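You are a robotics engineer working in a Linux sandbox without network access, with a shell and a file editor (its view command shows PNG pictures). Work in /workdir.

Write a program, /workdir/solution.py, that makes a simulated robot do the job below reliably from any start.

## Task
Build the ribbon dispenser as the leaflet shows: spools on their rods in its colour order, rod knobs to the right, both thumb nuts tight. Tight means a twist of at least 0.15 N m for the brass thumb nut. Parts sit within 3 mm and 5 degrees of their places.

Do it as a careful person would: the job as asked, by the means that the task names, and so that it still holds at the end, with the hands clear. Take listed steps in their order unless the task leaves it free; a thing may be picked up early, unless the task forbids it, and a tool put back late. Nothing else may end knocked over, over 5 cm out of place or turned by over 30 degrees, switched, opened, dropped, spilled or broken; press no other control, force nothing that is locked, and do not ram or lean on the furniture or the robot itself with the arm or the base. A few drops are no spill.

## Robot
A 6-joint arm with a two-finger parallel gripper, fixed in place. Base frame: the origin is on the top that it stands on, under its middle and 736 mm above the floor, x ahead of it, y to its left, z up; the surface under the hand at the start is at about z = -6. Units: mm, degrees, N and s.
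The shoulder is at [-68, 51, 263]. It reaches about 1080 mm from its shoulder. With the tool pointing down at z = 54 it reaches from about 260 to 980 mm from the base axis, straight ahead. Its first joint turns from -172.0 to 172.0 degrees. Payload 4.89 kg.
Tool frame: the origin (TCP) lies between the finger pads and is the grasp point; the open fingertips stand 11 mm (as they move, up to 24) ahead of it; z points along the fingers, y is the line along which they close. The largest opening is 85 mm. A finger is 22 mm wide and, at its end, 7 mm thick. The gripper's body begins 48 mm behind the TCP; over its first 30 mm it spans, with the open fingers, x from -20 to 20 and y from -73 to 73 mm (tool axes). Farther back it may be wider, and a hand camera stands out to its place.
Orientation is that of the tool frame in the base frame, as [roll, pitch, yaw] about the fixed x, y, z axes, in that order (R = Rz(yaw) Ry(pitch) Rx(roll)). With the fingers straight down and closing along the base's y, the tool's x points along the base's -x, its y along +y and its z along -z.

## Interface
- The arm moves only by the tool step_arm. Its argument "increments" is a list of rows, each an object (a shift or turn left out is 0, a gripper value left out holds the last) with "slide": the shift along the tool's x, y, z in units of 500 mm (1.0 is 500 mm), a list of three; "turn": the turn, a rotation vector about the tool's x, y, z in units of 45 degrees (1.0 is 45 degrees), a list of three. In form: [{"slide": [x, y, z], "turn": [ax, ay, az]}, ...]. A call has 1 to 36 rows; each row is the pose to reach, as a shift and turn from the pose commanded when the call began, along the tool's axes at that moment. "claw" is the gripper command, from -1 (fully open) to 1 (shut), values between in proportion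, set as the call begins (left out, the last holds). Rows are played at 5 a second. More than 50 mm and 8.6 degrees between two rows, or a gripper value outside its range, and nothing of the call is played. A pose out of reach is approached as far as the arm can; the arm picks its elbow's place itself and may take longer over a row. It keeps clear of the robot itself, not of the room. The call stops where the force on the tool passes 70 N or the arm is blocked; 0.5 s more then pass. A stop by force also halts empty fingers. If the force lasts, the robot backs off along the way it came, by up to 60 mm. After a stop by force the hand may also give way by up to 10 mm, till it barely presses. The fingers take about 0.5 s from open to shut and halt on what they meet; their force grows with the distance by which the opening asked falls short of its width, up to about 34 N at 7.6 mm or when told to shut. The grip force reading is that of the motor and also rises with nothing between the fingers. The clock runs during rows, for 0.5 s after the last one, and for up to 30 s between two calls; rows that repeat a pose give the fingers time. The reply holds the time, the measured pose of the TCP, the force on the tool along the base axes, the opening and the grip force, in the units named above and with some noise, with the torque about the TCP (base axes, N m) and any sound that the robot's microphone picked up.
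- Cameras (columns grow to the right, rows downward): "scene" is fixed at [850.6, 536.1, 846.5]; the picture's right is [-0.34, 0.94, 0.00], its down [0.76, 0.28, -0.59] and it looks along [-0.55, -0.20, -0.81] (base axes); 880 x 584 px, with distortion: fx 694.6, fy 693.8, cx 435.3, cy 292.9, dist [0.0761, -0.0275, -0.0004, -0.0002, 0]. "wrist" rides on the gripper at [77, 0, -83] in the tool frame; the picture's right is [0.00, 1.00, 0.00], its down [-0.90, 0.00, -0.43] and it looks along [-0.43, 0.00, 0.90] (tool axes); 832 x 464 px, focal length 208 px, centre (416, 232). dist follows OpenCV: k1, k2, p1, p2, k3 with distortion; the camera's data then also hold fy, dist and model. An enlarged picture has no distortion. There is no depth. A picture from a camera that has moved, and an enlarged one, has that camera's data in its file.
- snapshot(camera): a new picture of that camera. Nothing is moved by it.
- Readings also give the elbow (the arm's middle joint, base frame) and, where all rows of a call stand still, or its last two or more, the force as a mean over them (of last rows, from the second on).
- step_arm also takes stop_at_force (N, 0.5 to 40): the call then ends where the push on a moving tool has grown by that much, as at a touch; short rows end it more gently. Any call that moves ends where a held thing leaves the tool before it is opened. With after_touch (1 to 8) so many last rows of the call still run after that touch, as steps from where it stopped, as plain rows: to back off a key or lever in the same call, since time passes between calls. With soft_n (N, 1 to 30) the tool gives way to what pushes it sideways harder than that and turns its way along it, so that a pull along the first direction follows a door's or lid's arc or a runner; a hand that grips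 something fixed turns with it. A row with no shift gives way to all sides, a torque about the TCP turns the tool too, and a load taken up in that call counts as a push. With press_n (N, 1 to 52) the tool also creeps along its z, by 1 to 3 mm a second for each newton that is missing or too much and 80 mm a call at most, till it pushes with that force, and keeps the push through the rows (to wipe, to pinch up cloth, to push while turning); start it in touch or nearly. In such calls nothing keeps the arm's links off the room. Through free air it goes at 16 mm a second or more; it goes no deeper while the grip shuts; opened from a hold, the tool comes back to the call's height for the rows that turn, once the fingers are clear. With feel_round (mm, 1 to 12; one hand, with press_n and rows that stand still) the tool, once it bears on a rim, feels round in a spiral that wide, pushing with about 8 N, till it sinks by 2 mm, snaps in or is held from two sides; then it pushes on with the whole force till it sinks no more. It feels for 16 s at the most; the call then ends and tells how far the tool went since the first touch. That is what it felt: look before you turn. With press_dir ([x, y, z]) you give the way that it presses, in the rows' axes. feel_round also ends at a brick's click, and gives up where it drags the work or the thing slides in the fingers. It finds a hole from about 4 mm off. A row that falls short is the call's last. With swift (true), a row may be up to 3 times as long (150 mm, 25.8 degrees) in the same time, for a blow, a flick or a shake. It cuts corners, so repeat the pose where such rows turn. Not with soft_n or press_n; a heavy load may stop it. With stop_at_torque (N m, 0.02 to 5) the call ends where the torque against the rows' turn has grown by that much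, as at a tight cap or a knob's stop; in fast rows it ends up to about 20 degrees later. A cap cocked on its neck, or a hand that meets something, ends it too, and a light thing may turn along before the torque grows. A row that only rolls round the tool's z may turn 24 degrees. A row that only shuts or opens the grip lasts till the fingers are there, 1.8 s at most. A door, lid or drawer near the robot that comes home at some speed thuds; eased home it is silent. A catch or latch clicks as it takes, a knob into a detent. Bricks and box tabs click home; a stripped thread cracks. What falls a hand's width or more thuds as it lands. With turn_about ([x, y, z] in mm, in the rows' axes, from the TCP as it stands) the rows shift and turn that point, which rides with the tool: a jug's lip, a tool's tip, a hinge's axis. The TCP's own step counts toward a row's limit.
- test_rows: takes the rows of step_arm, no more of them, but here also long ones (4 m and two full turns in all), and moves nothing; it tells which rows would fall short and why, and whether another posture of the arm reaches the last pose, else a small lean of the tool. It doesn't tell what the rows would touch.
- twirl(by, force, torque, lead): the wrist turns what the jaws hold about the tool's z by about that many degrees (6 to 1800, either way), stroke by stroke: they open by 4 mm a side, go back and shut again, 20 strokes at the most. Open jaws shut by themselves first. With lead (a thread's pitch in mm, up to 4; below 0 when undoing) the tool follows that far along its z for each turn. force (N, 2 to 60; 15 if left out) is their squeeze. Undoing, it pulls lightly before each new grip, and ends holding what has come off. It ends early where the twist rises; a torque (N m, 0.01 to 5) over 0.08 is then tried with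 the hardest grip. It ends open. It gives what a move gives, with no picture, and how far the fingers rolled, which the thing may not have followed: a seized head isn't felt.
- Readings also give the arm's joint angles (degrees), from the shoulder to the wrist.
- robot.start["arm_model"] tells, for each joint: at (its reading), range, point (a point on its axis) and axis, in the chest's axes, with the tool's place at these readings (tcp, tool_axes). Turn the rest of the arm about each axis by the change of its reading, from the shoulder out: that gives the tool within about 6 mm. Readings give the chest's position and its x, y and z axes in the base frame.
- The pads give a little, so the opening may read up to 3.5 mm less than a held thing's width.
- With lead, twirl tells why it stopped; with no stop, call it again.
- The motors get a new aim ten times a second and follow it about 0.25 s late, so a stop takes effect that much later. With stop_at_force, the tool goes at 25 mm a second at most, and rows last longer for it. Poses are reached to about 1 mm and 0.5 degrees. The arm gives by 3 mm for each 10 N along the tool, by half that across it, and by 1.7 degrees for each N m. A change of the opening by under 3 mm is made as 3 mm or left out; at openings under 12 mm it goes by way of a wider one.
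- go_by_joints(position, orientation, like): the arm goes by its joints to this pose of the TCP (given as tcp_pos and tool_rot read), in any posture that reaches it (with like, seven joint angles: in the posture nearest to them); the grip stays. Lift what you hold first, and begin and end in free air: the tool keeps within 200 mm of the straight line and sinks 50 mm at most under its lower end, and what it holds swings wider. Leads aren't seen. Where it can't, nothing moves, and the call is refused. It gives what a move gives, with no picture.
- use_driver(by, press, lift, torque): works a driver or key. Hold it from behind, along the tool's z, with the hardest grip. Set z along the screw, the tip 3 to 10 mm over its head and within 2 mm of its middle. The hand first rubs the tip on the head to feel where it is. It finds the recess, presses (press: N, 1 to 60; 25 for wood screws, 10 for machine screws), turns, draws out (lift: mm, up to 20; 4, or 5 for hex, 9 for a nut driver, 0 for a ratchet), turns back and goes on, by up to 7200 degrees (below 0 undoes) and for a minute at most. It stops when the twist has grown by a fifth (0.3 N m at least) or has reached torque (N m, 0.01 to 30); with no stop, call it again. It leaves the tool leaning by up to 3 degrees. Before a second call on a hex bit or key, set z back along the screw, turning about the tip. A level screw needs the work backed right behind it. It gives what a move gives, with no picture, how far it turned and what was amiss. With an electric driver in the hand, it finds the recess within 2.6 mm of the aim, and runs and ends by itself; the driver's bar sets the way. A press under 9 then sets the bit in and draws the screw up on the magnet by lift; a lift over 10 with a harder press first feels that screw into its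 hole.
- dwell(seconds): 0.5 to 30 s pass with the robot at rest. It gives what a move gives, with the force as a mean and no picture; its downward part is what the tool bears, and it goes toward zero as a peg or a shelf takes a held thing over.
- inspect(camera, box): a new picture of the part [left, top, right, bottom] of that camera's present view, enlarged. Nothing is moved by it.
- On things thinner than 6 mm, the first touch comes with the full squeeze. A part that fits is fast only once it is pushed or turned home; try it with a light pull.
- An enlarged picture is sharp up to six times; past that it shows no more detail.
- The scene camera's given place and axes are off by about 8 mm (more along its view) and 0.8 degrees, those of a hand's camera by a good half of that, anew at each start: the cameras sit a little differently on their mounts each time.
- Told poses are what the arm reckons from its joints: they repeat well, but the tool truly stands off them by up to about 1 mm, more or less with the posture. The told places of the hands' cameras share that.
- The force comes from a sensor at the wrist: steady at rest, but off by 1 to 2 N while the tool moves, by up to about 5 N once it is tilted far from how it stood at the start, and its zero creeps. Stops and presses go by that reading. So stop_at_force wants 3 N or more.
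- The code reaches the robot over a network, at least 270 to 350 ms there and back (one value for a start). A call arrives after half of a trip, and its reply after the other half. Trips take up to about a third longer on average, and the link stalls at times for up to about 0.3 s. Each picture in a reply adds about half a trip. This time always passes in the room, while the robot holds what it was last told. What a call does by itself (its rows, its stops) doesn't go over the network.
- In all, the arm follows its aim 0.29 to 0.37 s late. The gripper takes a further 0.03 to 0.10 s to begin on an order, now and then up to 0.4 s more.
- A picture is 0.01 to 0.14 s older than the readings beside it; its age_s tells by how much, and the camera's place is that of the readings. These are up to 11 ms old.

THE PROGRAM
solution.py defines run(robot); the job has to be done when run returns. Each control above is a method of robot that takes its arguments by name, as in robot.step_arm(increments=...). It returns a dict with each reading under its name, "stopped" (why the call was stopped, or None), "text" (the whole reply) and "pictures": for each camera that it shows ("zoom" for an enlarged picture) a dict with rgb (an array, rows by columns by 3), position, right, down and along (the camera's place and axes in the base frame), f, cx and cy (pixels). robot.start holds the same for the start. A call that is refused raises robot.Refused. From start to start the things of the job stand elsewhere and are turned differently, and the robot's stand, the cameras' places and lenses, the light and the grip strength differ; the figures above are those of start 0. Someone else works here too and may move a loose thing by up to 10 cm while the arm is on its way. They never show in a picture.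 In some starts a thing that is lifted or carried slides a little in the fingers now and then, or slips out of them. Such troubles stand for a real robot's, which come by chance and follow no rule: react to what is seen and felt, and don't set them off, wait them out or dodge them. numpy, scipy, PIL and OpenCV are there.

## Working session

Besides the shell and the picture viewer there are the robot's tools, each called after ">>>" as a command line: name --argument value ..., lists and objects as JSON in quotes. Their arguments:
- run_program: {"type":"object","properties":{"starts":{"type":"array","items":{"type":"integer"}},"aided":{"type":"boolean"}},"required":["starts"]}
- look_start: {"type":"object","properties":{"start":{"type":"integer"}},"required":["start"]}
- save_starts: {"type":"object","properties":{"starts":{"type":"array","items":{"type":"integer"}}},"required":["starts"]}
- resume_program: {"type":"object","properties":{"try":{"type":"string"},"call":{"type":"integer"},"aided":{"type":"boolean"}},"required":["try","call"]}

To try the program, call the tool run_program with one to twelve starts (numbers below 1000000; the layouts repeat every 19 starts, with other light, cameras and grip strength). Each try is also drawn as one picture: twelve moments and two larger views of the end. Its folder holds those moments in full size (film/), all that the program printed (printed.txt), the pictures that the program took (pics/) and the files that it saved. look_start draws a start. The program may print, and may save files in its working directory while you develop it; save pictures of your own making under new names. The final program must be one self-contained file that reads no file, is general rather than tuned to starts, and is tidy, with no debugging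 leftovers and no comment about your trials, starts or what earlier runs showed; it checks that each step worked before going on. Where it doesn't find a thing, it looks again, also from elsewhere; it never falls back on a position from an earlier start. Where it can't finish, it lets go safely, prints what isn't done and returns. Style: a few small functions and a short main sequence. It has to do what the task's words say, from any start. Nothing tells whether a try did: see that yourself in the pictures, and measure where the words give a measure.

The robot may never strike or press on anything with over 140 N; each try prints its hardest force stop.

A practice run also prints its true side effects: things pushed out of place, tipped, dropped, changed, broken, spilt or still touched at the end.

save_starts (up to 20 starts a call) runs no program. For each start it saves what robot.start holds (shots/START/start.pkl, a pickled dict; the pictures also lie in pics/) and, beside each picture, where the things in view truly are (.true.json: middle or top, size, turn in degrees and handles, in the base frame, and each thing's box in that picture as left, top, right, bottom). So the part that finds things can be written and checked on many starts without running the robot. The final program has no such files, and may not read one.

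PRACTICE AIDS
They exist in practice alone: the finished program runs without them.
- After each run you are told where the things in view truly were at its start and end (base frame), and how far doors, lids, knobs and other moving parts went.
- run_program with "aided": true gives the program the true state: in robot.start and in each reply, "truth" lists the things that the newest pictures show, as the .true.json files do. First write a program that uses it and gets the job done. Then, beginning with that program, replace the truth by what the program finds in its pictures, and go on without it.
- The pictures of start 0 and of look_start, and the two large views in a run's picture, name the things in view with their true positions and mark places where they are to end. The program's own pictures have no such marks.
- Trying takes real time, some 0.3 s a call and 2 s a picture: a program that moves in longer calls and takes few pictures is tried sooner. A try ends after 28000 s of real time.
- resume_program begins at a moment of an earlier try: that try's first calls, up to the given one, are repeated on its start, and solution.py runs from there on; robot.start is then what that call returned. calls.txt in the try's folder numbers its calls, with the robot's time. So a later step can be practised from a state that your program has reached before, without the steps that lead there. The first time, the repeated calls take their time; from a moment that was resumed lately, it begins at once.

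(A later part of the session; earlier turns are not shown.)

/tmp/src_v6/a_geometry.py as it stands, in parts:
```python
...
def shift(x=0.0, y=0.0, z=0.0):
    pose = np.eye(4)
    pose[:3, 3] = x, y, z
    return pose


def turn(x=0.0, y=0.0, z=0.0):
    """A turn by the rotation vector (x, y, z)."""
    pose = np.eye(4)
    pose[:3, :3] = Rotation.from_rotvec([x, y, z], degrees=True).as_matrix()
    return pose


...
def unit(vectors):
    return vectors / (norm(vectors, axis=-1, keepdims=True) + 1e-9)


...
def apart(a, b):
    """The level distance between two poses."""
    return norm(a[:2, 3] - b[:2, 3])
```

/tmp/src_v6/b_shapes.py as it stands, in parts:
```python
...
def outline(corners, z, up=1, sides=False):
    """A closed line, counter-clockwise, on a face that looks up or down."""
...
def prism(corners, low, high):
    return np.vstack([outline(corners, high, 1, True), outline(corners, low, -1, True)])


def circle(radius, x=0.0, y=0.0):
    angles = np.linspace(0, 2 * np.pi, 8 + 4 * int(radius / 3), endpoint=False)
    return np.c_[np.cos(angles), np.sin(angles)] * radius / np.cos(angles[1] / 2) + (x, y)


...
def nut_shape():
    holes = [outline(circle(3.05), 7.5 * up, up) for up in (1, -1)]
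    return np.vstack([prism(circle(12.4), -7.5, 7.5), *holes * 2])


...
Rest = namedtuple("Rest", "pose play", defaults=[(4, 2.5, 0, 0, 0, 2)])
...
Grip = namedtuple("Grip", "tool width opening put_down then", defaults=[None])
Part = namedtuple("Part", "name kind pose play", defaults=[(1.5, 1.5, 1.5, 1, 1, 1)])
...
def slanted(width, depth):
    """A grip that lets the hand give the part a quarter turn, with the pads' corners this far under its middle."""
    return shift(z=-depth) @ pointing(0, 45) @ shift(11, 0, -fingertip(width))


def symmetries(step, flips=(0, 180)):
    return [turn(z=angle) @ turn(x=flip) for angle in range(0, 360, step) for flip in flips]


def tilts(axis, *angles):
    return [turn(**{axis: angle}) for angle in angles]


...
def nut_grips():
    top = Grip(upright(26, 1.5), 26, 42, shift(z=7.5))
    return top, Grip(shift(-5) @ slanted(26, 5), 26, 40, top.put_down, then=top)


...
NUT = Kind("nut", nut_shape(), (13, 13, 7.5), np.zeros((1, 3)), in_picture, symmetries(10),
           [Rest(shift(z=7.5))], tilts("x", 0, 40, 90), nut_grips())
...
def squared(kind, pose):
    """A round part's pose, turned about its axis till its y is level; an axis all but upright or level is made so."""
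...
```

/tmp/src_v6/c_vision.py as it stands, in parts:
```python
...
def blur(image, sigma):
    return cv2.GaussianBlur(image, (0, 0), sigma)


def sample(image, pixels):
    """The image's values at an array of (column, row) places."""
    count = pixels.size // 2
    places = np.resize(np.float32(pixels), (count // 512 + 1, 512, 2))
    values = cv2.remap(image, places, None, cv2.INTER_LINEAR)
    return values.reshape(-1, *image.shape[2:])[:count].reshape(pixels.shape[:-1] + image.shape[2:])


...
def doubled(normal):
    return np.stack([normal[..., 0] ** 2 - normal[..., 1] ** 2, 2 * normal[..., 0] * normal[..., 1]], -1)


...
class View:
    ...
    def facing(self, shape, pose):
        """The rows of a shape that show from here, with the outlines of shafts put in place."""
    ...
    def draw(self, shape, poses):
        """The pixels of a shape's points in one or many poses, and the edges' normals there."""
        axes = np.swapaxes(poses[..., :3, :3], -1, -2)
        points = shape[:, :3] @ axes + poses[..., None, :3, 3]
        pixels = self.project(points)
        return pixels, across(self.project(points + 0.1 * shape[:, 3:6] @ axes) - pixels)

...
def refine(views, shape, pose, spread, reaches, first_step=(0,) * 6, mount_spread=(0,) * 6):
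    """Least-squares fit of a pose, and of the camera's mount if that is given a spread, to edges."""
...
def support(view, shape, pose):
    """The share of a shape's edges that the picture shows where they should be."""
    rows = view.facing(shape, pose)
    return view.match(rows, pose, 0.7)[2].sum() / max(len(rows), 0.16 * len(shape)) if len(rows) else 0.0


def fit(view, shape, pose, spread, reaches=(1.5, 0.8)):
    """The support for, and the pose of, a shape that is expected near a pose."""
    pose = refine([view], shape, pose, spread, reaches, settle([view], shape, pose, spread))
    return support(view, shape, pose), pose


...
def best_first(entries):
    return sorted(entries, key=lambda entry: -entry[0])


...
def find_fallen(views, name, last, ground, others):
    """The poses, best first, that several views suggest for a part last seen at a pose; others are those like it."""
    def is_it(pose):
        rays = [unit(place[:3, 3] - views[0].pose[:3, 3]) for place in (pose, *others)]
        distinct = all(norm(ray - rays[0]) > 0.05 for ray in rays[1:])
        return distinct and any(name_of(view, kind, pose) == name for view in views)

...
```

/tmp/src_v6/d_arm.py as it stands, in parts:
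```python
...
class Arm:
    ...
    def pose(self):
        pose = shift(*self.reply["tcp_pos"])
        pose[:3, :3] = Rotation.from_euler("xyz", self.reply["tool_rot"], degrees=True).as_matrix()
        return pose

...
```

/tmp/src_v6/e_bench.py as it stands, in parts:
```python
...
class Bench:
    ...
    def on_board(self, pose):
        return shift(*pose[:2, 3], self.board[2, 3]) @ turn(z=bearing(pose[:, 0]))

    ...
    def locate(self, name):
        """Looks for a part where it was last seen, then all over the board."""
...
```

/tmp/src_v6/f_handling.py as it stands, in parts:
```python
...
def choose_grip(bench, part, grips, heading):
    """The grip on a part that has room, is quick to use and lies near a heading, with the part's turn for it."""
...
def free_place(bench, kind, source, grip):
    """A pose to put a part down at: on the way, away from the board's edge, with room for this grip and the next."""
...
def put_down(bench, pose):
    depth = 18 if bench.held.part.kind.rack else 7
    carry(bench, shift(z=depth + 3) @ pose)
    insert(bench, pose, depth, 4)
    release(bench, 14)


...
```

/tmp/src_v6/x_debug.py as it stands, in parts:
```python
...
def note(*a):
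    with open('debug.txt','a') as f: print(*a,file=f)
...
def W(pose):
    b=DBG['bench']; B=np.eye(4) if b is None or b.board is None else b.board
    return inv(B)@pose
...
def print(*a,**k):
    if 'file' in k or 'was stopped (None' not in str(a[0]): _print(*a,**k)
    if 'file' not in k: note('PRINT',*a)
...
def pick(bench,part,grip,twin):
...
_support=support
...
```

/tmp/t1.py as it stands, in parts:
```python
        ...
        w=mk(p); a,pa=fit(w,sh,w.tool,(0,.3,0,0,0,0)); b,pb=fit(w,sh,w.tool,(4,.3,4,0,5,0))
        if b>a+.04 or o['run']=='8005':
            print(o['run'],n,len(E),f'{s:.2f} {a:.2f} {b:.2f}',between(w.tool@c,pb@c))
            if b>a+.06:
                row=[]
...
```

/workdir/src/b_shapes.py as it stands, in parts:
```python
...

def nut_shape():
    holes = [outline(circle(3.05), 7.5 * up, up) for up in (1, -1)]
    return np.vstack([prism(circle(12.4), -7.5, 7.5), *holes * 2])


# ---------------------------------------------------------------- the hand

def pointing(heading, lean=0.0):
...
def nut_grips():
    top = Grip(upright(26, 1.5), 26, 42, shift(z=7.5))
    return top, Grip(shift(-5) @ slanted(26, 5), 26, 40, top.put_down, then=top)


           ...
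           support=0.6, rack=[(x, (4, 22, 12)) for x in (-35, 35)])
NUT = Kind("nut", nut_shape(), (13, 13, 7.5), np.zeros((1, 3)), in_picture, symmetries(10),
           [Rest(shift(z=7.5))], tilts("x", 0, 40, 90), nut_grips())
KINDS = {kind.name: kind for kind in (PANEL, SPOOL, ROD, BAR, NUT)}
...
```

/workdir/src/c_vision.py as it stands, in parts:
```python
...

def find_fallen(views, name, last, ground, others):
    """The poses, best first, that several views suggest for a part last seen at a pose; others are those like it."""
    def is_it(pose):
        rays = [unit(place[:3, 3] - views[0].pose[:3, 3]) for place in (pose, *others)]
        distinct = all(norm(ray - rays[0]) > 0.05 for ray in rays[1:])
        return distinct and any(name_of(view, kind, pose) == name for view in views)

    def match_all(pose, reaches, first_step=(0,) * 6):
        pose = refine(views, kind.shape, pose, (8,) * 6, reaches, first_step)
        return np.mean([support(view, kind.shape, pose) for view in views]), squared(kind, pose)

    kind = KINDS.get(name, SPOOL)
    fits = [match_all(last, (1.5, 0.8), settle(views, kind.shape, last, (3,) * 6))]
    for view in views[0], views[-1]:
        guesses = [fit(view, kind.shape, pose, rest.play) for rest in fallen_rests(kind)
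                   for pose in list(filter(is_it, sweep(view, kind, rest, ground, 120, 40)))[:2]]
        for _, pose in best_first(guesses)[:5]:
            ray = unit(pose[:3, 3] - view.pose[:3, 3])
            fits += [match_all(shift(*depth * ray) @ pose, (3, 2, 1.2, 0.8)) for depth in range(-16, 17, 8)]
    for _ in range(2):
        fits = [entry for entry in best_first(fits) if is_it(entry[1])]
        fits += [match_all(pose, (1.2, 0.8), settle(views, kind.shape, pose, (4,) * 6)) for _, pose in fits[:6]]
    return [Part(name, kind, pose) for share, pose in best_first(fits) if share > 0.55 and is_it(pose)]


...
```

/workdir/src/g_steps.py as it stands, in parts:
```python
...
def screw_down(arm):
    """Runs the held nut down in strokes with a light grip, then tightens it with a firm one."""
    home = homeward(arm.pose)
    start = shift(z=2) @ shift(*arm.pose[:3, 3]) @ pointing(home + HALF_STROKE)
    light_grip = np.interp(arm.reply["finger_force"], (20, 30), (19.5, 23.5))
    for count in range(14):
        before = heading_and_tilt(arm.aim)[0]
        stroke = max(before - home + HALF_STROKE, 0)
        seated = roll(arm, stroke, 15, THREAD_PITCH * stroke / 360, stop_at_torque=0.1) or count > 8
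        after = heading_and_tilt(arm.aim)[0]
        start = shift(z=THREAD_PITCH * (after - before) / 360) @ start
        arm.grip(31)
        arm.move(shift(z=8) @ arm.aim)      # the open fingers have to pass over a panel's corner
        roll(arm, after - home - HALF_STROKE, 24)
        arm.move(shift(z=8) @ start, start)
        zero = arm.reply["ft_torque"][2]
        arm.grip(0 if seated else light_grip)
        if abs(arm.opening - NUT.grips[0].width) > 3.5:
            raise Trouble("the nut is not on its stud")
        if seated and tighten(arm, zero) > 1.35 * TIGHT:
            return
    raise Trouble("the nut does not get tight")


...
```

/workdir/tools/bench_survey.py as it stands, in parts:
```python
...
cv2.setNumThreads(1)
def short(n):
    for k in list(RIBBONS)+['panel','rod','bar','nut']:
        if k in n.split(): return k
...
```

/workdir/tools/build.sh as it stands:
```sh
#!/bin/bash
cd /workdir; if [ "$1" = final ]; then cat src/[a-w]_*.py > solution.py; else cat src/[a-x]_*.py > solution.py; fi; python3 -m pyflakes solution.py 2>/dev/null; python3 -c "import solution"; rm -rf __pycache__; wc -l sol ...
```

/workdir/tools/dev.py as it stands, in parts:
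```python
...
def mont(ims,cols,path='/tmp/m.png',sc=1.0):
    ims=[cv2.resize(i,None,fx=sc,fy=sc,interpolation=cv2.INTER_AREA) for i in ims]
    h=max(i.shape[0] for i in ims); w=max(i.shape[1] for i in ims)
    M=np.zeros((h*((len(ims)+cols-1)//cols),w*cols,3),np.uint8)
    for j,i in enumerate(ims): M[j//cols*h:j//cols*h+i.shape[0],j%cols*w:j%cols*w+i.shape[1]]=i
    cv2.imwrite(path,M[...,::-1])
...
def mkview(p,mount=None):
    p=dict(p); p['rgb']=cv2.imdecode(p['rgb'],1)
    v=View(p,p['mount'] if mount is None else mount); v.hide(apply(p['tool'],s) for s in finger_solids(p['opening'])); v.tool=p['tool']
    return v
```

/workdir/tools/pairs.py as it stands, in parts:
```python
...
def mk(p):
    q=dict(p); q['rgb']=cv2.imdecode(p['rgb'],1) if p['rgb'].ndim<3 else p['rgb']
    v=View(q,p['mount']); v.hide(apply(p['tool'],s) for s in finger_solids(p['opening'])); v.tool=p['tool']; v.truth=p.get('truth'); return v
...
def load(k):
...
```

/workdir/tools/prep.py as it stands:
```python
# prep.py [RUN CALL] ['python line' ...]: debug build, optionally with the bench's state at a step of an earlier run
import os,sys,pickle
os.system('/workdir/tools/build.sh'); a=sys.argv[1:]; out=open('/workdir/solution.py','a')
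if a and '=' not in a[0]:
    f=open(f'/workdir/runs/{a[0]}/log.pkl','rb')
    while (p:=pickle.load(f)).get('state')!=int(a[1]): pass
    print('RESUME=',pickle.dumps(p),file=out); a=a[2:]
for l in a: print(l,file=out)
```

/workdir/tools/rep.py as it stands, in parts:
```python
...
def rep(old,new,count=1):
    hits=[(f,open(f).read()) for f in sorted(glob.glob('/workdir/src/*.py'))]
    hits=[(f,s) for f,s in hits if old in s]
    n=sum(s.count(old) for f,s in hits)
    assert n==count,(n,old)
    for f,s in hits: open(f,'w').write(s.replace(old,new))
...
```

```bash
cd /workdir && cat > /tmp/t3.py <<'E'
exec(open('/workdir/tools/pairs.py').read())
P=load('nut'); D=[]
for o in P:
    v=mk(o['view']); w=mk(list(o['later'].values())[0])
    inv_=bool(v.truth and min(v.truth,key=lambda t:norm(np.array(t['centre'])-o['prior'][:3,3]))['tilt'])
    D.append((o,v,w,inv_))
def nut(zl=-4,rb=7,r=12.4,rh=3.05):
    holes=[outline(circle(rh),7.5*up,up) for up in (1,-1)]
    return np.vstack([prism(circle(r),zl,7.5),outline(circle(rb),-7.5,-1),*holes*2])
def sc(x,sh,pose):
    rows=x.facing(sh,pose); px,n=x.draw(rows,pose); return (sample(blur(x.field,2),px)*doubled(n)).sum(1).mean()
for kw in [dict(zl=z) for z in (-2.5,-3,-3.5,-4,-4.5,-5)]+[dict(rb=r) for r in (6.3,6.6,6.8,7.2)]+[dict(r=r) for r in (12.2,12.6)]:
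    sh=nut(**kw); U=[];I=[]
    for i,(o,v,w,f) in enumerate(D):
        if not f and i%6: continue
        for x in (v,w):
            pr=x.tool@inv(v.tool)@o['prior']@turn(x=180*f); s,q=fit(x,sh,pr,(.7,)*6)
            (I if f else U).append((s,sc(x,sh,q),*(q-pr)[2:3,3]))
    print(kw,np.mean(U,0).round(3).tolist(),np.mean(I,0).round(3).tolist())
E
time python3 /tmp/t3.py
```

```text
{'zl': -2.5} [0.857, 0.141, -0.005] [0.78, 0.11, 0.335]
{'zl': -3} [0.9, 0.146, 0.011] [0.807, 0.112, 0.424]
{'zl': -3.5} [0.933, 0.157, 0.016] [0.835, 0.127, 0.457]
{'zl': -4} [0.939, 0.167, 0.008] [0.836, 0.135, 0.355]
{'zl': -4.5} [0.934, 0.171, -0.01] [0.839, 0.134, 0.255]
{'zl': -5} [0.946, 0.168, -0.013] [0.802, 0.121, 0.145]
{'rb': 6.3} [0.939, 0.167, 0.008] [0.705, 0.119, 0.324]
{'rb': 6.6} [0.939, 0.167, 0.008] [0.765, 0.12, 0.327]
{'rb': 6.8} [0.939, 0.167, 0.008] [0.79, 0.125, 0.333]
{'rb': 7.2} [0.939, 0.167, 0.008] [0.858, 0.148, 0.393]
{'r': 12.2} [0.927, 0.162, 0.085] [0.817, 0.124, 0.426]
{'r': 12.6} [0.941, 0.157, -0.074] [0.87, 0.138, 0.273]
real	0m33.694s
user	0m33.136s
sys	0m0.683s
```

```bash
cd /workdir && cat tools/rep.py && python3 - <<'E'
exec(open('tools/rep.py').read())
rep('''def nut_shape():
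    holes = [outline(circle(3.05), 7.5 * up, up) for up in (1, -1)]
    return np.vstack([prism(circle(12.4), -7.5, 7.5), *holes * 2])
''','''def nut_shape():
    """A knurled head, and under it a collar that the head hides from above."""
    holes = [outline(circle(3.05), 7.5 * up, up) for up in (1, -1)]
    collar = outline(circle(7.25), -7.5, -1, True)
    collar[:, 9:12] = unit(collar[:, 9:12] - (0, 0, 1.3))
    return np.vstack([prism(circle(12.4), -4, 7.5), collar, *holes * 2])
''',1)
rep('''    return top, Grip(shift(-5) @ slanted(26, 5), 26, 40, top.put_down, then=top)
''','''    tipping = Grip(shift(-5) @ slanted(26, 5), 26, 40, top.put_down, then=top)
    raising = Grip(turn(x=180) @ tipping.tool, 26, 40, shift(z=13) @ turn(y=90), then=tipping)
    return top, tipping, raising
''',1)
rep('''in_picture, symmetries(10),
           [Rest(shift(z=7.5))], tilts("x", 0, 40, 90), nut_grips())''','''in_picture, symmetries(10, (0,)),
           [Rest(shift(z=7.5))], tilts("x", 0, 40, 90, 140, 180), nut_grips())''',1)
rep('''        if abs(arm.opening - NUT.grips[0].width) > 3.5:
''','''        if abs(arm.opening - NUT.grips[0].width) > 3.5 or arm.reply["finger_force"] < 3:
''',1)
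E
tools/build.sh final; cat tools/dev.py | head -30; sed -i 's/if b>a+.06:/if b>a+.03:/; s/if b>a+.04 or/if b>a+.03 or a<.85 or/' /tmp/t1.py; python3 /tmp/t1.py
cat > /tmp/t4.py <<'E'
exec(open('/workdir/tools/dev.py').read())
from multiprocessing import Pool
cv2.setNumThreads(1)
def one(run):
    L=load(run); P=[p for p in L if 'rgb' in p]; out=[]
    for e in (p for p in L if 'examine' in p and p['name']=='nut'):
        n=e['examine']; g=e['ground'][:3,3]; T=P[n]['board']
        tr=[t for t in P[n]['truth'] or [] if 'nut' in t['name']]
        views=[mkview(P[n+i]) for i in range(e.get('count',2))]
        for v in views: v.screens=e['screens']
        t0=time.time(); r=find_fallen(views,'nut',e.get('last',e['ground']),g,e['others'])
        S=lambda q:round(np.mean([support(v,NUT.shape,q.pose) for v in views]),2)
        if not r: out.append(f'{run} v{n} none'); continue
        t=min(tr,key=lambda t:norm(t['centre']-r[0].pose[:3,3])) if tr else None
        alt=[S(q) for q in r if apart(q.pose,r[0].pose)<15 and q.pose[:3,2]@r[0].pose[:3,2]<0.5][:1]
        out.append(f"{run} v{n} up {r[0].pose[2,2]:.2f} {S(r[0])} alt {alt} "+(f"err {norm(t['centre']-r[0].pose[:3,3]):.1f} tilt {t['tilt']}" if t else '')+f' {time.time()-t0:.0f}s')
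    return out
with Pool(2) as pool:
    for out in pool.imap(one,sys.argv[1:]): print('\n'.join(out))
E
time python3 /tmp/t4.py $(grep -l 'EXAMINE.* nut' runs/*/debug.txt | cut -d/ -f2)
```

```text
import glob
def rep(old,new,count=1):
    hits=[(f,open(f).read()) for f in sorted(glob.glob('/workdir/src/*.py'))]
    hits=[(f,s) for f,s in hits if old in s]
    n=sum(s.count(old) for f,s in hits)
    assert n==count,(n,old)
    for f,s in hits: open(f,'w').write(s.replace(old,new))
def redef(name,new):
    """replace a whole def (function or method) by name"""
    import re
    n=0
    for f in sorted(glob.glob('/workdir/src/[a-w]*.py')):
        s=open(f).read(); m=re.search(r'^( *)def '+name+r'\(',s,re.M)
        if not m: continue
        ind=len(m.group(1)); lines=s[m.start():].split('\n'); k=1
        while k<len(lines) and (not lines[k].strip() or len(lines[k])-len(lines[k].lstrip())>ind): k+=1
        j=k
        while not lines[k-1].strip(): k-=1
        if not new: out=s[:m.start()]+'\n'.join(lines[j:])
        else: out=s[:m.start()]+new.strip('\n')+'\n'+'\n'.join(lines[k:])
        open(f,'w').write(out.rstrip('\n')+'\n'); n+=1
    assert n==1,(n,name)
1495 solution.py
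import glob,json,pickle,time,sys,os
for f in sorted(glob.glob('/workdir/src/[a-w]_*.py')): exec(compile(open(f).read(),f,'exec'))
np.set_printoptions(suppress=True,precision=2,linewidth=170)
def overlay(view,items,img=None):
    im=view.rgb.copy() if img is None else img
    if img is None: im[view.clear==0]=im[view.clear==0]//2+np.uint8([60,0,60])
    for shape,pose in items:
        rows=view.facing(shape,pose)
        if not len(rows): continue
        px,_=view.draw(rows,pose); ok=view.match(rows,pose,0.7)[2]
        for p,o in zip(px,ok): cv2.circle(im,tuple(np.int32(p*16)),16,(0,255,0) if o else (255,0,0),-1,cv2.LINE_AA,4)
    return im
def mont(ims,cols,path='/tmp/m.png',sc=1.0):
    ims=[cv2.resize(i,None,fx=sc,fy=sc,interpolation=cv2.INTER_AREA) for i in ims]
    h=max(i.shape[0] for i in ims); w=max(i.shape[1] for i in ims)
    M=np.zeros((h*((len(ims)+cols-1)//cols),w*cols,3),np.uint8)
    for j,i in enumerate(ims): M[j//cols*h:j//cols*h+i.shape[0],j%cols*w:j%cols*w+i.shape[1]]=i
    cv2.imwrite(path,M[...,::-1])
def true_frame(s):
    th=[x for c in ('scene','wrist') for x in json.load(open(f'/workdir/shots/{s}/pics/000_{c}.true.json'))['things']]
    bar=[x for x in th if 'guide bar' in x['name']][0]; pan=[x for x in th if 'panel' in x['name']][0]
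    return shift(*bar['centre'][:2],bar['foot_top_z'][0]-12)@turn(z=pan['yaw'])@shift(-255,-55,0)
def load(run):
    out=[]; f=open(f'/workdir/runs/{run}/log.pkl','rb')
    while True:
        try: out.append(pickle.load(f))
        except EOFError: return out
def mkview(p,mount=None):
    p=dict(p); p['rgb']=cv2.imdecode(p['rgb'],1)
    v=View(p,p['mount'] if mount is None else mount); v.hide(apply(p['tool'],s) for s in finger_solids(p['opening'])); v.tool=p['tool']
032_start3 113 47 0.92 0.17 0.91 [ 0.5 -0.1 -2.9  0.  -0.4  0. ]
035_start11 152 33 0.64 0.82 0.52 [10.9  0.1 -7.7  0.  -3.   0. ]
038_start13 149 46 0.94 0.70 0.83 [-0.9 -0.1  0.1  0.   0.2  0. ]
038_start13 155 47 0.94 0.94 0.98 [-0.2  0.1  0.4 -0.   0.2 -0. ]
039_start110 110 50 1.00 0.90 0.94 [-0.2  0.1 -0.   0.   0.1 -0. ]
039_start216 107 49 0.94 0.90 0.96 [ 0.4  0.1 -0.1 -0.  -0.2 -0. ]
039_start321 114 49 0.96 0.92 0.96 [-0.3  0.1  0.1 -0.   0.2  0. ]
039_start401 118 49 0.98 0.84 0.94 [-0.4  0.1  0.2 -0.  -0.1 -0. ]
039_start401 124 48 0.96 0.90 0.94 [ 0.1  0.  -0.3  0.   0.3  0. ]
043_start1129 111 47 0.92 0.87 0.94 [ 0.2 -0.  -0.1  0.   0.   0. ]
043_start1149 120 48 0.94 0.90 0.96 [ 0.7  0.2  0.4 -0.  -0.4  0. ]
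044_start2005 194 49 0.96 0.94 0.98 [-0.3  0.1  0.4  0.   0.1 -0. ]
045_start2065 143 34 0.62 0.85 0.82 [ 0.2  0.   0.3 -0.  -0.1 -0. ]
046_start3013 120 51 0.98 0.88 0.94 [-0.1 -0.2  0.1  0.  -0.   0. ]
046_start3014 124 48 0.96 0.90 0.94 [ 0.3 -0.1  0.2 -0.   0.3 -0. ]
055_start4082 118 49 0.98 0.88 0.92 [ 0.   0.1  0.3  0.  -0.2  0. ]
055_start4103 119 49 0.92 0.88 0.94 [ 0.3 -0.3 -0.4  0.  -0.1  0. ]
055_start5025 119 50 0.96 0.92 0.98 [ 0.1  0.2 -0.2 -0.  -0.  -0. ]
055_start5025 125 47 0.90 0.87 0.91 [ 0.7  0.2  0.2  0.  -0.1  0. ]
8005 0 50 0.96 0.90 0.90 [ 0.   0.   0.1  0.   0.3 -0. ]
8005 0 52 1.00 0.96 0.96 [ 0.1 -0.   0.1 -0.  -0.   0. ]
035_start11 v120 up 1.00 0.8 alt [np.float64(0.55)] err 1.0 tilt 0 13s
035_start11 v126 up -1.00 0.76 alt [np.float64(0.74)] err 1.4 tilt 180 13s
035_start11 v135 up 1.00 0.82 alt [] err 1.5 tilt 0 13s
035_start11 v141 up -1.00 0.81 alt [np.float64(0.79)] err 1.3 tilt 180 13s
035_start11 v147 up -1.00 0.77 alt [np.float64(0.75)] err 1.3 tilt 180 13s
038_start14 v188 up 1.00 0.77 alt [] err 0.5 tilt 0 13s
038_start14 v195 up 1.00 0.83 alt [] err 0.8 tilt 0 14s
038_start17 v174 up 1.00 0.82 alt [] err 1.0 tilt 0 14s
038_start17 v183 up 1.00 0.86 alt [] err 1.1 tilt 0 13s
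038_start17 v189 up 1.00 0.8 alt [] err 0.7 tilt 0 12s
038_start5 v171 up -1.00 0.82 alt [np.float64(0.76)] err 0.8 tilt 180 13s
039_start132 v113 up 1.00 0.82 alt [np.float64(0.57)]  13s
039_start132 v122 up 1.00 0.79 alt [np.float64(0.52)]  14s
039_start321 v123 up 1.00 0.79 alt []  12s
043_start1048 v114 up 1.00 0.85 alt [np.float64(0.54)]  12s
044_start2005 v180 up 1.00 0.86 alt [] err 1.0 tilt 0 13s
044_start2005 v189 up 1.00 0.83 alt [] err 1.0 tilt 0 14s
045_start2025 v174 up 1.00 0.82 alt [np.float64(0.54)] err 1.5 tilt 0 13s
045_start2065 v138 up -1.00 0.77 alt [np.float64(0.79)] err 0.3 tilt 180 14s
045_start2065 v147 up 1.00 0.89 alt [np.float64(0.59)] err 1.1 tilt 0 13s
045_start2065 v153 up 1.00 0.89 alt [np.float64(0.59)] err 1.3 tilt 0 14s
real	2m40.342s
user	4m35.214s
sys	0m0.987s
```

```bash
cd /workdir && python3 - <<'E'
exec(open('tools/rep.py').read())
rep('''def find_fallen(views, name, last, ground, others):
    """The poses, best first, that several views suggest for a part last seen at a pose; others are those like it."""
''','''def way_round(views, pose):
    """A nut's pose or its reverse: the head looks alike in both, so the collar's edges have to decide."""
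    def evidence(guess):
        return sum((support(view, NUT.shape, guess) - 0.4) * len(view.facing(NUT.shape, guess)) for view in views)

    reverse = refine(views, NUT.shape, pose @ shift(z=3.5) @ turn(x=180), (1,) * 6, (1.2, 0.8))
    return max(pose, squared(NUT, reverse), key=evidence)


def find_fallen(views, name, last, ground, others):
    """The poses, best first, that several views suggest for a part last seen at a pose; others are those like it."""
''')
rep('''    return [Part(name, kind, pose) for share, pose in best_first(fits) if share > 0.55 and is_it(pose)]
''','''    return (Part(name, kind, way_round(views, pose) if kind is NUT else pose)
            for share, pose in best_first(fits) if share > 0.55 and is_it(pose))
''')
E
cat >> src/x_debug.py <<'E'
_way_round=way_round
def way_round(views,pose):
    q=_way_round(views,pose); r=squared(NUT,refine(views, NUT.shape, q @ shift(z=3.5) @ turn(x=180), (1,) * 6, (1.2, 0.8)))
    note('  WAY',W(q)[:3,2],[[(round(_support(v,NUT.shape,g)*len(v.facing(NUT.shape,g))),len(v.facing(NUT.shape,g))) for v in views] for g in (q,r)]); return q
def upset_nut(bench,stage):
    top,tipping,raising=NUT.grips; part=bench.locate('nut')
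    g2=raising._replace(put_down=shift(z=7.5)@turn(x=180),then=None); g1=tipping._replace(put_down=raising.put_down,then=g2)
    for g in (g1,g2)[:stage]:
        NUT.grips=(top,tipping,raising,g)
        grip,twin=choose_grip(bench,part,[g],0); pose=free_place(bench,NUT,part.pose@twin,grip); pick(bench,part,grip,twin); put_down(bench,pose)
        level=1-abs(pose[2,:3]); part=part._replace(pose=pose,play=np.r_[5*level,3-3*level].round())
    NUT.grips=(top,tipping,raising); bench.lost['nut']=bench.on_board(pose)@shift(15,10,30)
def nut_test(stages):
    f=fit_nut
    def _g(bench,stud):
        if stages.get(len(bench.built)): upset_nut(bench,stages.pop(len(bench.built)))
        f(bench,stud)
    return _g
E
tools/build.sh final; sed -i 's/r=find_fallen(\(.*\),e\[.others.\])/r=list(itertools.islice(find_fallen(\1,e["others"]),1))/' /tmp/t4.py tools/bench_exam.py
python3 - <<'E'
s=open('/tmp/t4.py').read()
import re
s=re.sub(r"        alt=.*\n","        q=r[0].pose; rv=squared(NUT,refine(views, NUT.shape, q @ shift(z=3.5) @ turn(x=180), (1,) * 6, (1.2, 0.8))); alt=[(round(sum((support(v,NUT.shape,g)-.4)*len(v.facing(NUT.shape,g)) for v in views)),sum(len(v.facing(NUT.shape,g)) for v in views)) for g in (q,rv)]\n",s)
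open('/tmp/t4.py','w').write(s)
E
time python3 /tmp/t4.py $(grep -l 'EXAMINE.* nut' runs/*/debug.txt | cut -d/ -f2); grep 'STEP fit_nut' runs/065_*/debug.txt
```

```text
1505 solution.py
035_start11 v120 up 1.00 0.8 alt [(65, 161), (33, 208)] err 1.0 tilt 0 13s
035_start11 v126 up -1.00 0.76 alt [(76, 209), (49, 160)] err 1.4 tilt 180 14s
035_start11 v135 up 1.00 0.82 alt [(67, 160), (45, 208)] err 1.5 tilt 0 12s
035_start11 v141 up -1.00 0.81 alt [(86, 208), (44, 160)] err 1.3 tilt 180 10s
035_start11 v147 up -1.00 0.77 alt [(78, 208), (39, 161)] err 1.3 tilt 180 10s
038_start14 v188 up 1.00 0.77 alt [(59, 162), (12, 210)] err 0.5 tilt 0 12s
038_start14 v195 up 1.00 0.83 alt [(70, 161), (31, 208)] err 0.8 tilt 0 14s
038_start17 v174 up 1.00 0.82 alt [(68, 161), (9, 209)] err 1.0 tilt 0 12s
038_start17 v183 up 1.00 0.86 alt [(75, 161), (40, 209)] err 1.1 tilt 0 10s
038_start17 v189 up 1.00 0.8 alt [(65, 162), (18, 210)] err 0.7 tilt 0 9s
038_start5 v171 up -1.00 0.82 alt [(88, 209), (51, 161)] err 0.8 tilt 180 10s
039_start132 v113 up 1.00 0.82 alt [(68, 160), (28, 209)]  10s
039_start132 v122 up 1.00 0.79 alt [(64, 160), (16, 209)]  10s
039_start321 v123 up 1.00 0.79 alt [(64, 161), (23, 209)]  9s
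043_start1048 v114 up 1.00 0.85 alt [(73, 162), (8, 210)]  10s
044_start2005 v180 up 1.00 0.86 alt [(73, 160), (42, 209)] err 1.0 tilt 0 10s
044_start2005 v189 up 1.00 0.83 alt [(69, 160), (42, 207)] err 1.0 tilt 0 10s
045_start2025 v174 up 1.00 0.82 alt [(68, 160), (39, 208)] err 1.5 tilt 0 10s
045_start2065 v138 up -1.00 0.77 alt [(79, 208), (49, 160)] err 0.3 tilt 180 10s
045_start2065 v147 up 1.00 0.89 alt [(80, 161), (38, 209)] err 1.1 tilt 0 10s
045_start2065 v153 up 1.00 0.89 alt [(79, 160), (42, 208)] err 1.3 tilt 0 10s
runs/065_start4111/debug.txt:STEP fit_nut 11 call 440
runs/065_start4111/debug.txt:STEP fit_nut 12 call 527
runs/065_start4152/debug.txt:STEP fit_nut 11 call 456
runs/065_start4152/debug.txt:STEP fit_nut 12 call 531
runs/065_start6005/debug.txt:STEP fit_nut 11 call 442
runs/065_start6005/debug.txt:STEP fit_nut 12 call 516
runs/065_start7032/debug.txt:STEP fit_nut 11 call 430
runs/065_start7032/debug.txt:STEP fit_nut 12 call 517
real	2m8.943s
user	3m46.397s
sys	0m0.669s
```

```bash
cd /workdir && sed 's/^def short/KINDS={"nut":NUT}\ndef short/; s/if short(t\[.name.\]) and off/if short(t["name"])=="nut" and off/' tools/bench_survey.py > /tmp/bs.py && time python3 /tmp/bs.py $(ls runs | grep -E '^(055|058|064|065)_')
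```

```text
055_start4082 
055_start4103 
055_start5025 
058_start10 
058_start11 
058_start216 
058_start4111 
058_start4161 
058_start4205 
058_start6000 
058_start6001 
058_start6002 
058_start6003 
058_start6004 
058_start6005 
064_start7013 
064_start7017 
064_start7021 
064_start7032 
064_start7036 
064_start7055 
064_start7057 
064_start7069 
064_start7071 
064_start7073 
064_start7086 
064_start7087 
065_start4111 
065_start4152 
065_start6005 
065_start7032 
nut 170 [0.76 0.83 0.91]
real	0m21.188s
user	0m40.030s
sys	0m0.822s
```

```bash
cd /workdir && python3 tools/prep.py 065_start4111 440 'fit_nut=nut_test({11:2,12:1})' "WATCH=('nut',)"
```

```text
1669 solution.py
```

>>> resume_program --try "065_start4111" --call 440 --aided true

```text
start 4111: the program ran to its end; ended at 1513 s after 238 calls; force stops 0; side effects: none; picture: runs/070_start4111/film.png
truly, at the start (base frame, mm): green side panel middle [350.0, -111.0, 29.0], turned -48.0 degrees; green side panel middle [388.0, -151.0, 29.0], turned -48.0 degrees; spool rod middle [576.0, -371.0, 15.0], turned 132.0 degrees; spool rod middle [614.0, -411.0, 15.0], turned 132.0 degrees; pink ribbon spool middle [242.0, -170.0, 9.0], turned -48.0 degrees; red ribbon spool middle [545.0, -523.0, 9.0], turned -48.0 degrees; yellow ribbon spool middle [414.0, -506.0, 9.0], turned -48.0 degrees; teal ribbon spool middle [217.0, -297.0, 9.0], turned 18.0 degrees; purple ribbon spool middle [481.0, -453.0, 9.0], turned -48.0 degrees; blue ribbon spool middle [306.0, -233.0, 9.0], turned -48.0 degrees; guide bar middle [654.0, -450.0, 14.0], turned 42.0 degrees; brass thumb nut middle [290.0, -349.0, 5.0], turned -132.0 degrees; brass thumb nut middle [394.0, -438.0, 5.0],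 turned 46.0 degrees; leaflet middle [597.0, -40.0, 124.0], turned -46.0 degrees; dispenser base middle [441.0, -299.0, 23.0], turned -48.0 degrees
truly, at the end (base frame, mm): green side panel middle [427.0, -256.0, 35.0], turned -47.0 degrees; green side panel middle [482.0, -317.0, 35.0], turned -48.0 degrees; spool rod middle [480.0, -270.0, 51.0], turned -138.0 degrees; spool rod middle [436.0, -311.0, 51.0], turned -138.0 degrees; pink ribbon spool middle [418.0, -291.0, 49.0], turned -137.0 degrees; red ribbon spool middle [433.0, -307.0, 49.0], turned 43.0 degrees; yellow ribbon spool middle [448.0, -324.0, 49.0], turned -137.0 degrees; teal ribbon spool middle [463.0, -250.0, 49.0], turned -138.0 degrees; purple ribbon spool middle [478.0, -267.0, 49.0], turned -137.0 degrees; blue ribbon spool middle [492.0, -284.0, 49.0], turned -138.0 degrees; guide bar middle [389.0, -345.0, 32.0], turned 133.0 degrees; brass thumb nut middle [290.0, -349.0, 5.0], turned -132.0 degrees; brass thumb nut middle [444.0, -491.0, 10.0], turned 125.0 degrees; dispenser base middle [442.0, -298.0, 23.0], turned -47.0 degrees; cream work board middle [423.0, -316.0, 3.0], turned -48.0 degrees; leaflet middle [597.0, -40.0, 124.0], turned -46.0 degrees
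left nut: the part is not in the fingers.
left nut: the part is not where it was.
left nut: there is no room for the hand.
left nut: the part is not where it was.
left nut: there is no room for the hand.
left nut: there is no room for the hand.
left nut: there is no room for the hand.
left nut: there is no room for the hand.
left nut: there is no room for the hand.
left nut: there is no room for the hand.
Not done: left nut, right nut
```

```bash
cd /workdir && d=$(ls -d runs/*/ | tail -1); echo $d; grep -v -E '^    #' $d/debug.txt | cut -c1-210 | head -110
```

```text
runs/070_start4111/
  SURVEY v0 nut[  71 -129] nut[ -64 -146]
  PICK nut grip 3 [  59.  -135.5   27.1] [-20.  -15.4 -42.3  -0. ]
  FIT v1 best_first<hover_over 1.00 [  70.9 -128.9    7.5] d [-0.2  0.5  0.   0.   0.  -0. ] -true brass thum [0.1 0.  0.1] tilt 0
  FIT v2 pick<pick 0.95 [  71.8 -128.8    7.7] d [ 0.8  0.1  0.2 -0.   0.1 -0. ] -true brass thum [-0.5  0.1 -0.6] tilt 1
  FIT v3 look_at_held<carry 0.97 [ 120.  -130.5   22.7] d [ 0.   0.2  0.  -0.  -0.  -0. ] -true brass thum [ 0.3 -0.1  1.3] tilt 89
  FIT v3 look_at_held<carry 1.00 [ 122.2 -128.1   22.5] d [ 1.4  0.1 -2.3 -0.   2.4 -0. ] -true brass thum [2.5 2.2 1.1] tilt 89
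  PICK nut grip 3 [ 106.2 -143.8   27. ] [177.5  -1.9 -45.   -0. ]
  FIT v4 best_first<hover_over 0.92 [ 122.7 -132.7   13. ] d [-0.  -3.8  0.  -0.5  0.  -0. ] -true brass thum [-0.6 -0.4  0.6] tilt 90
  FIT v5 best_first<hover_over 0.86 [ 123.1 -132.7   13. ] d [ 0.  -0.3  0.2  0.2  0.  -0. ] -true brass thum [-0.3 -0.4  0.6] tilt 90
PRINT left nut: the part is not in the fingers.
STEP fit_nut 11 call 472
  SURVEY v6
  WAY [-1.  0.  0.] [[(19, 27), (26, 69), (13, 29)], [(13, 26), (18, 53), (16, 28)]]
  WAY [-1.  0.  0.] [[(19, 27), (26, 69), (13, 29)], [(13, 26), (18, 53), (16, 28)]]
  WAY [-1.  0.  0.] [[(19, 27), (24, 69), (13, 29)], [(13, 26), (18, 53), (16, 27)]]
  WAY [-1.   0.   0.1] [[(19, 27), (14, 75), (23, 29)], [(15, 27), (13, 63), (19, 29)]]
  EXAMINE v7 nut [ 74. -73.  48.] h180 [-1.   0.   0.1] true [ -65. -145.    7.]t0 [ 144. -128.   12.]t90
  PICK nut grip 3 [ 94.4 -78.3  59.2] [-40.   48.9  22.9   0. ]
  FIT v10 best_first<hover_over 0.27 [ 74.9 -72.4  44.8] d [ 3.2 -1.1 -1.7  0.  -0.1  0. ] -true guide bar [76.  -2.6 10.4] tilt 0
PRINT left nut: the part is not where it was.
STEP fit_nut 11 call 489
  SURVEY v11 nut[ -64 -146]
  EXAMINE v12 nut None true [ -65. -145.    7.]t0 [ 144. -128.   12.]t90
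  SURVEY v15 nut[ -65 -146]
  WAY [ 0.  -0.9 -0.4] [[(9, 16), (16, 17), (32, 59)], [(15, 22), (17, 23), (28, 75)]]
  WAY [ 0.  -0.9 -0.4] [[(9, 16), (16, 17), (32, 59)], [(15, 22), (17, 23), (28, 75)]]
  WAY [ 0.  -0.9 -0.4] [[(4, 11), (19, 19), (21, 31)], [(7, 17), (19, 25), (13, 29)]]
  WAY [1.  0.  0.1] [[(18, 27), (8, 27), (24, 29)], [(16, 20), (9, 25), (17, 23)]]
  EXAMINE v16 nut [-70. -71.  26.] h0 [-1.   0.   0.1] true [ -65. -145.    7.]t0 [ 144. -128.   12.]t90
PRINT left nut: there is no room for the hand.
STEP fit_nut 11 call 512
  SURVEY v19 nut[ -65 -146]
  EXAMINE v20 nut None true [ -65. -145.    7.]t0 [ 144. -128.   12.]t90
  SURVEY v23 nut[ -65 -146]
  WAY [ 0.  -0.9 -0.5] [[(7, 15), (19, 19), (20, 22)], [(7, 20), (22, 26), (22, 29)]]
  WAY [ 0.  -0.8 -0.5] [[(6, 14), (14, 19), (18, 22)], [(7, 19), (14, 24), (18, 29)]]
  EXAMINE v24 nut None true [ -65. -145.    7.]t0 [ 144. -128.   12.]t90
  SURVEY v27 nut[ -65 -146]
  test_rows can_reach<views_of would fall short: row 17, 18 (row 17: the arm would meet the robot's body; short by 5.0 mm and 3.0 degrees; no clear posture reaches the last pose from here; it
  EXAMINE v28 nut None true [ -65. -145.    7.]t0 [ 144. -128.   12.]t90
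  SURVEY v31 nut[ -64 -146]
  WAY [-0.   1.   0.2] [[(15, 22), (21, 24), (26, 70)], [(11, 17), (15, 17), (16, 54)]]
  EXAMINE v32 nut [ 21. -85.  28.] h90 [-1.   0.   0.2] true [ -65. -145.    7.]t0 [ 144. -128.   12.]t90
  PICK nut grip 3 [  21.5 -106.5   38.2] [223.   37.9 -40.6   0. ]
  FIT v35 best_first<hover_over 0.32 [ 22.7 -83.8  30.3] d [-2.1 -1.4  1.3 -0.1  0.2 -0. ] -true guide bar [ 23.8 -14.1  -4.1] tilt 0
PRINT left nut: the part is not where it was.
STEP fit_nut 11 call 568
  SURVEY v36 nut[ -64 -146]
  WAY [1.  0.2 0. ] [[(16, 24), (13, 26), (19, 28)], [(12, 22), (11, 31), (19, 27)]]
  EXAMINE v37 nut [-39. -37.  58.] h10 [-1.  0.  0.] true [ -65. -145.    7.]t0 [ 144. -128.   12.]t90
PRINT left nut: there is no room for the hand.
STEP fit_nut 11 call 579
  SURVEY v40 nut[ -64 -146]
  WAY [1. 0. 0.] [[(36, 66), (14, 33), (18, 18)], [(13, 52), (5, 31), (7, 11)]]
  EXAMINE v41 nut [-39.  21.  36.] h2 [-1.  0.  0.] true [ -65. -145.    7.]t0 [ 144. -128.   12.]t90
PRINT left nut: there is no room for the hand.
STEP fit_nut 11 call 591
  SURVEY v44 nut[ -64 -146]
  WAY [1. 0. 0.] [[(50, 67), (9, 31), (12, 19)], [(28, 54), (4, 36), (9, 14)]]
  EXAMINE v45 nut [-40.  21.  31.] h1 [-1.  0.  0.] true [ -65. -145.    7.]t0 [ 144. -128.   12.]t90
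PRINT left nut: there is no room for the hand.
STEP fit_nut 11 call 603
  SURVEY v48 nut[ -65 -146]
  WAY [1.  0.  0.2] [[(25, 27), (13, 26), (17, 27)], [(19, 25), (8, 33), (13, 24)]]
  EXAMINE v49 nut [-41.  11.  49.] h0 [-1.   0.   0.2] true [ -65. -145.    7.]t0 [ 144. -128.   12.]t90
PRINT left nut: there is no room for the hand.
STEP fit_nut 11 call 615
  SURVEY v52 nut[ -64 -146]
  WAY [1.  0.  0.2] [[(26, 26), (11, 23), (18, 26)], [(20, 23), (7, 34), (17, 23)]]
  EXAMINE v53 nut [-41.  11.  50.] h1 [-1.   0.   0.2] true [ -65. -145.    7.]t0 [ 144. -128.   12.]t90
PRINT left nut: there is no room for the hand.
STEP fit_nut 11 call 627
  SURVEY v56 nut[ -64 -146]
  WAY [1.  0.  0.2] [[(25, 26), (11, 24), (14, 24)], [(19, 22), (11, 26), (14, 20)]]
  EXAMINE v57 nut [-41.   9.  50.] h0 [-1.   0.   0.2] true [ -65. -145.    7.]t0 [ 144. -128.   12.]t90
PRINT left nut: there is no room for the hand.
  FIT v60 look_at_base<centre_row 0.89 [ 0.2  0.9 25. ] d [-0.   1.1  0.   0.   0.   0.5] -true dispenser  [ 0.  -0.2 -0.3] tilt 0
  FIT v61 misfit<centre_row 0.81 [ 5.1 48.1 52.9] d [-0.1 -0.2 -0.1  0.   0.  -0.3] -true spool rod [-0.   0.1 -0.4] tilt 90
  FIT v62 misfit<centre_row 0.99 [-21.7  48.4  51.6] d [-0.1  0.6  1.8 -0.1  0.7 -0. ] -true teal ribbo [-0.6 -0.6  0.3] tilt 90
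  FIT v63 misfit<centre_row 0.96 [23.4 47.8 51.8] d [-0.2 -0.2 -0.1  0.1  0.2  0. ] -true blue ribbo [-0.2  0.4  0.4] tilt 90
  FIT v64 look_at_base<centre_row 0.90 [-0.1  1.  25. ] d [-0.3  0.1 -0.   0.   0.  -0.1] -true dispenser  [-0.2 -0.  -0.4] tilt 0
  FIT v65 misfit<centre_row 0.81 [  5.6 -12.4  52.9] d [-0.7  0.4 -0.1 -0.   0.  -0.1] -true spool rod [-0.1 -0.2 -0.5] tilt 90
  FIT v66 misfit<centre_row 0.93 [-21.3 -12.7  51.6] d [-0.1 -0.7  2.3  0.   0.9  0. ] -true pink ribbo [-0.8 -0.1  0.2] tilt 90
  FIT v67 misfit<centre_row 0.76 [ 23.2 -11.5  51.6] d [-0.1  0.5 -0.2 -0.2  0.1 -0. ] -true yellow rib [-0.2  0.6  0.2] tilt 90
  FIT v68 look_at_base<centre_row 0.88 [-0.1  1.4 25.1] d [0.1 0.4 0.1 0.  0.  0. ] -true dispenser  [-0.2  0.3 -0.3] tilt 0
  FIT v69 misfit<centre_row 0.81 [  5.  -11.9  53. ] d [-0.   0.3 -0.1  0.   0.1  0. ] -true spool rod [-0.7  0.3 -0.4] tilt 90
  FIT v70 misfit<centre_row 0.93 [-21.8 -12.2  51.7] d [-0.1 -0.6  1.7 -0.1  0.9 -0. ] -true pink ribbo [-0.5 -0.3  0.3] tilt 90
  FIT v71 misfit<centre_row 0.82 [ 22.6 -10.7  51.7] d [-0.1  0.9 -0.8 -0.1  0.1 -0. ] -true yellow rib [-0.7  1.4  0.3] tilt 90
STEP inspect_work 11 call 661
  FIT v72 look_at_base<inspect_work 0.95 [ 0.1  1.2 24.8] d [ 0.2 -0.2 -0.2  0.   0.   0. ] -true dispenser  [ 0.   0.1 -0.5] tilt 0
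  FIT v73 misfit<inspect_work 0.93 [40.8 18.1 37.3] d [ 0.1  0.2 -0.1 -0.1  0.1 -0.1] -true green side [-0.3  0.4 -0.1] tilt 0
  FIT v74 misfit<inspect_work 0.95 [-40.6  18.2  37.2] d [-0.  -0.2 -0.1  0.   0.2  0. ] -true green side [ 0.4 -0.3 -0.2] tilt 0
  FIT v75 misfit<inspect_work 0.95 [-21.4  48.6  51.5] d [-0.2  0.4  2.  -0.1  0.2 -0. ] -true teal ribbo [-0.4 -0.4  0.1] tilt 90
  FIT v76 misfit<inspect_work 0.93 [ 1.3 48.1 51.5] d [-0.2 -0.1  1.2 -0.2 -0.2 -0. ] -true purple rib [-0.3 -0.5  0.1] tilt 90
  FIT v77 misfit<inspect_work 0.95 [23.8 48.1 51.5] d [-0.2 -0.1  0.2  0.  -0.3 -0. ] -true blue ribbo [0.2 0.7 0.1] tilt 90
  FIT v78 misfit<inspect_work 0.59 [ 5.1 48.6 52.8] d [-0.  -0.4  0.  -0.  -0.2  0.1] -true spool rod [-0.1  0.6 -0.5] tilt 90
  FIT v79 misfit<inspect_work 0.93 [-21.7 -12.3  51.4] d [-0.1 -0.4  1.7 -0.2  0.2 -0. ] -true pink ribbo [-0.4 -0.4  0.1] tilt 90
  FIT v80 misfit<inspect_work 0.76 [  0.8 -13.   51.5] d [-0.1 -1.1  0.6  0.   0.2 -0. ] -true red ribbon [ 0.1 -1.3  0.1] tilt 90
  FIT v81 misfit<inspect_work 0.86 [ 22.9 -12.2  51.4] d [-0.1 -0.4 -0.7 -0.1 -0.1  0. ] -true yellow rib [-0.4 -0.1  0.1] tilt 90
  FIT v82 misfit<inspect_work 0.83 [  5.1 -12.   52.8] d [-0.   0.2 -0.  -0.  -0.3  0.1] -true spool rod [-0.5  0.1 -0.5] tilt 90
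  FIT v83 misfit<inspect_work 0.86 [ -0.5 -69.   34.7] d [ 0.7  0.2  0.4 -0.3 -0.1  0.6] -true guide bar [0.5 0.7 0.3] tilt 0
PRINT Not done: left nut, right nut
```

```bash
cd /workdir && d=runs/070_start4111; head -42 $d/debug.txt | cut -c1-200 | grep '#'; cat > /tmp/t5.py <<'E'
exec(open('/workdir/tools/dev.py').read())
P=[p for p in load(sys.argv[1]) if 'rgb' in p]
mont([cv2.imdecode(P[int(n)]['rgb'],1) for n in sys.argv[2:]],3,sc=0.75)
E
python3 /tmp/t5.py 070_start4111 1 2 3 4 5 6 7 8 9
```

```text
    #443 t904 travel<views_of [ 158.5 -159.8  241.1] F [ 0.8 -0.   0. ] Tz -0.02 op 84.8  [ -65.  -145.4    7.4] [  70.9 -128.9    7.4]
    #447 t918 travel<hover_over [  59.  -135.5   82.4] F [-1.6  0.5 -0.9] Tz -0.11 op 40.5  [ -65.  -145.4    7.4] [  70.9 -128.9    7.4]
    #449 t921 pick<pick [  59.  -135.5   77. ] F [-1.4  0.4 -0.9] Tz -0.11 op 40.5  [ -65.  -145.4    7.4] [  70.9 -128.9    7.4]
    #450 t924 move_exactly<pick [  58.6 -135.9   27.5] F [-1.7  0.5 -1. ] Tz -0.12 op 40.5  [ -65.  -145.4    7.4] [  70.9 -128.9    7.4]
    #451 t926 grip<pick [  58.6 -135.8   27.7] F [-1.7  0.8 -0.4] Tz -0.11 op 25.1  [ -65.  -145.4    7.4] [  72.3 -128.9    8.4]
    #454 t931 carry<put_down [ 134.1 -116.1   37. ] F [ 1.4 -1.   1.9] Tz -0.18 op 25.1  [ -65.  -145.4    7.4] [ 119.7 -130.4   21.4]
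    #456 t934 move_exactly<guide [ 134.1 -116.3   37.7] F [ 1.5 -1.2  1.4] Tz -0.18 op 25.1  [ -65.  -145.4    7.4] [ 119.7 -130.4   22.4]
    #457 t935 move_exactly<guide [ 134.5 -115.3   37.5] F [ 1.6 -1.1  1.4] Tz -0.2 op 25.1  [ -65.  -145.4    7.4] [ 120.4 -129.6   22.4]
    #458 t937 lower<insert [ 134.5 -115.2   28.4] F [ 1.8 -1.   2.5] Tz -0.16 op 25.1 STOP [ -65.  -145.4    7.4] [ 120.4 -129.6   13.4]
    #459 t939 grip<release [ 134.5 -115.2   28.4] F [ 1.7 -1.1  2. ] Tz -0.17 op 39.2  [ -65.  -145.4    7.4] [ 123.4 -132.3   12.4]
    #460 t942 release<put_down [163.8 -85.1  70.6] F [ 1.4 -1.3  1.8] Tz -0.2 op 39.2  [ -65.  -145.4    7.4] [ 123.4 -132.3   12.4]
    #463 t951 travel<hover_over [ 111.  -138.4  150.4] F [-0.7  0.5 -1.2] Tz -0.06 op 39.2  [ -65.  -145.4    7.4] [ 123.4 -132.3   12.4]
    #464 t954 travel<hover_over [ 106.1 -144.    82.2] F [-1.3  0.8 -1.1] Tz -0.16 op 39.2  [ -65.  -145.4    7.4] [ 123.4 -132.3   12.4]
    #466 t956 hover_over<pick [ 109.  -146.8   82.1] F [-1.3  0.8 -1.5] Tz -0.14 op 39.2  [ -65.  -145.4    7.4] [ 123.4 -132.3   12.4]
    #468 t958 pick<pick [ 108.8 -146.9   76.6] F [-1.3  0.5 -1. ] Tz -0.12 op 39.2  [ -65.  -145.4    7.4] [ 123.4 -132.3   12.4]
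    #469 t962 move_exactly<pick [ 109.4 -146.9   27.3] F [-1.4  0.6 -1.1] Tz -0.14 op 39.2  [ -65.  -145.4    7.4] [ 123.4 -132.3   12.4]
    #470 t963 grip<pick [ 109.4 -146.8   27.2] F [-1.4  0.7 -1.8] Tz -0.15 op 0.0  [ -65.  -145.4    7.4] [ 144.4 -127.2   13.4]
    #471 t965 grip<release [ 109.4 -146.9   27.3] F [-1.4  0.5 -1.5] Tz -0.13 op 8.1  [ -65.  -145.4    7.4] [ 143.7 -127.9   12.4]
    #472 t968 release<let_go [  80.4 -176.5   69.2] F [-1.2  0.6 -1.8] Tz -0.16 op 8.1  [ -65.  -145.4    7.4] [ 143.7 -127.9   12.4]
    #474 t973 travel<views_of [ 210.8 -161.   241. ] F [ 1.2 -0.   0.2] Tz 0.01 op 85.3  [ -65.  -145.4    7.4] [ 143.7 -127.9   12.4]
    #477 t980 travel<views_of [ 167.4 -147.   163.9] F [ 1.  -0.2  0.5] Tz 0.0 op 85.3  [ -65.  -145.4    7.4] [ 143.7 -127.9   12.4]
    #480 t983 travel<views_of [ 216.9 -163.4  135.6] F [ 1.8 -0.1  0.4] Tz 0.04 op 85.3  [ -65.  -145.4    7.4] [ 143.7 -127.9   12.4]
    #483 t990 travel<views_of [  93.5 -223.2  112.5] F [-0.2  0.3 -1.2] Tz -0.02 op 85.3  [ -65.  -145.4    7.4] [ 143.7 -127.9   12.4]
    #486 t1010 travel<hover_over [ 94.4 -77.7 114.3] F [ 2.  -0.5  0.1] Tz 0.01 op 40.0  [ -65.  -145.4    7.4] [ 143.7 -127.9   12.4]
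```

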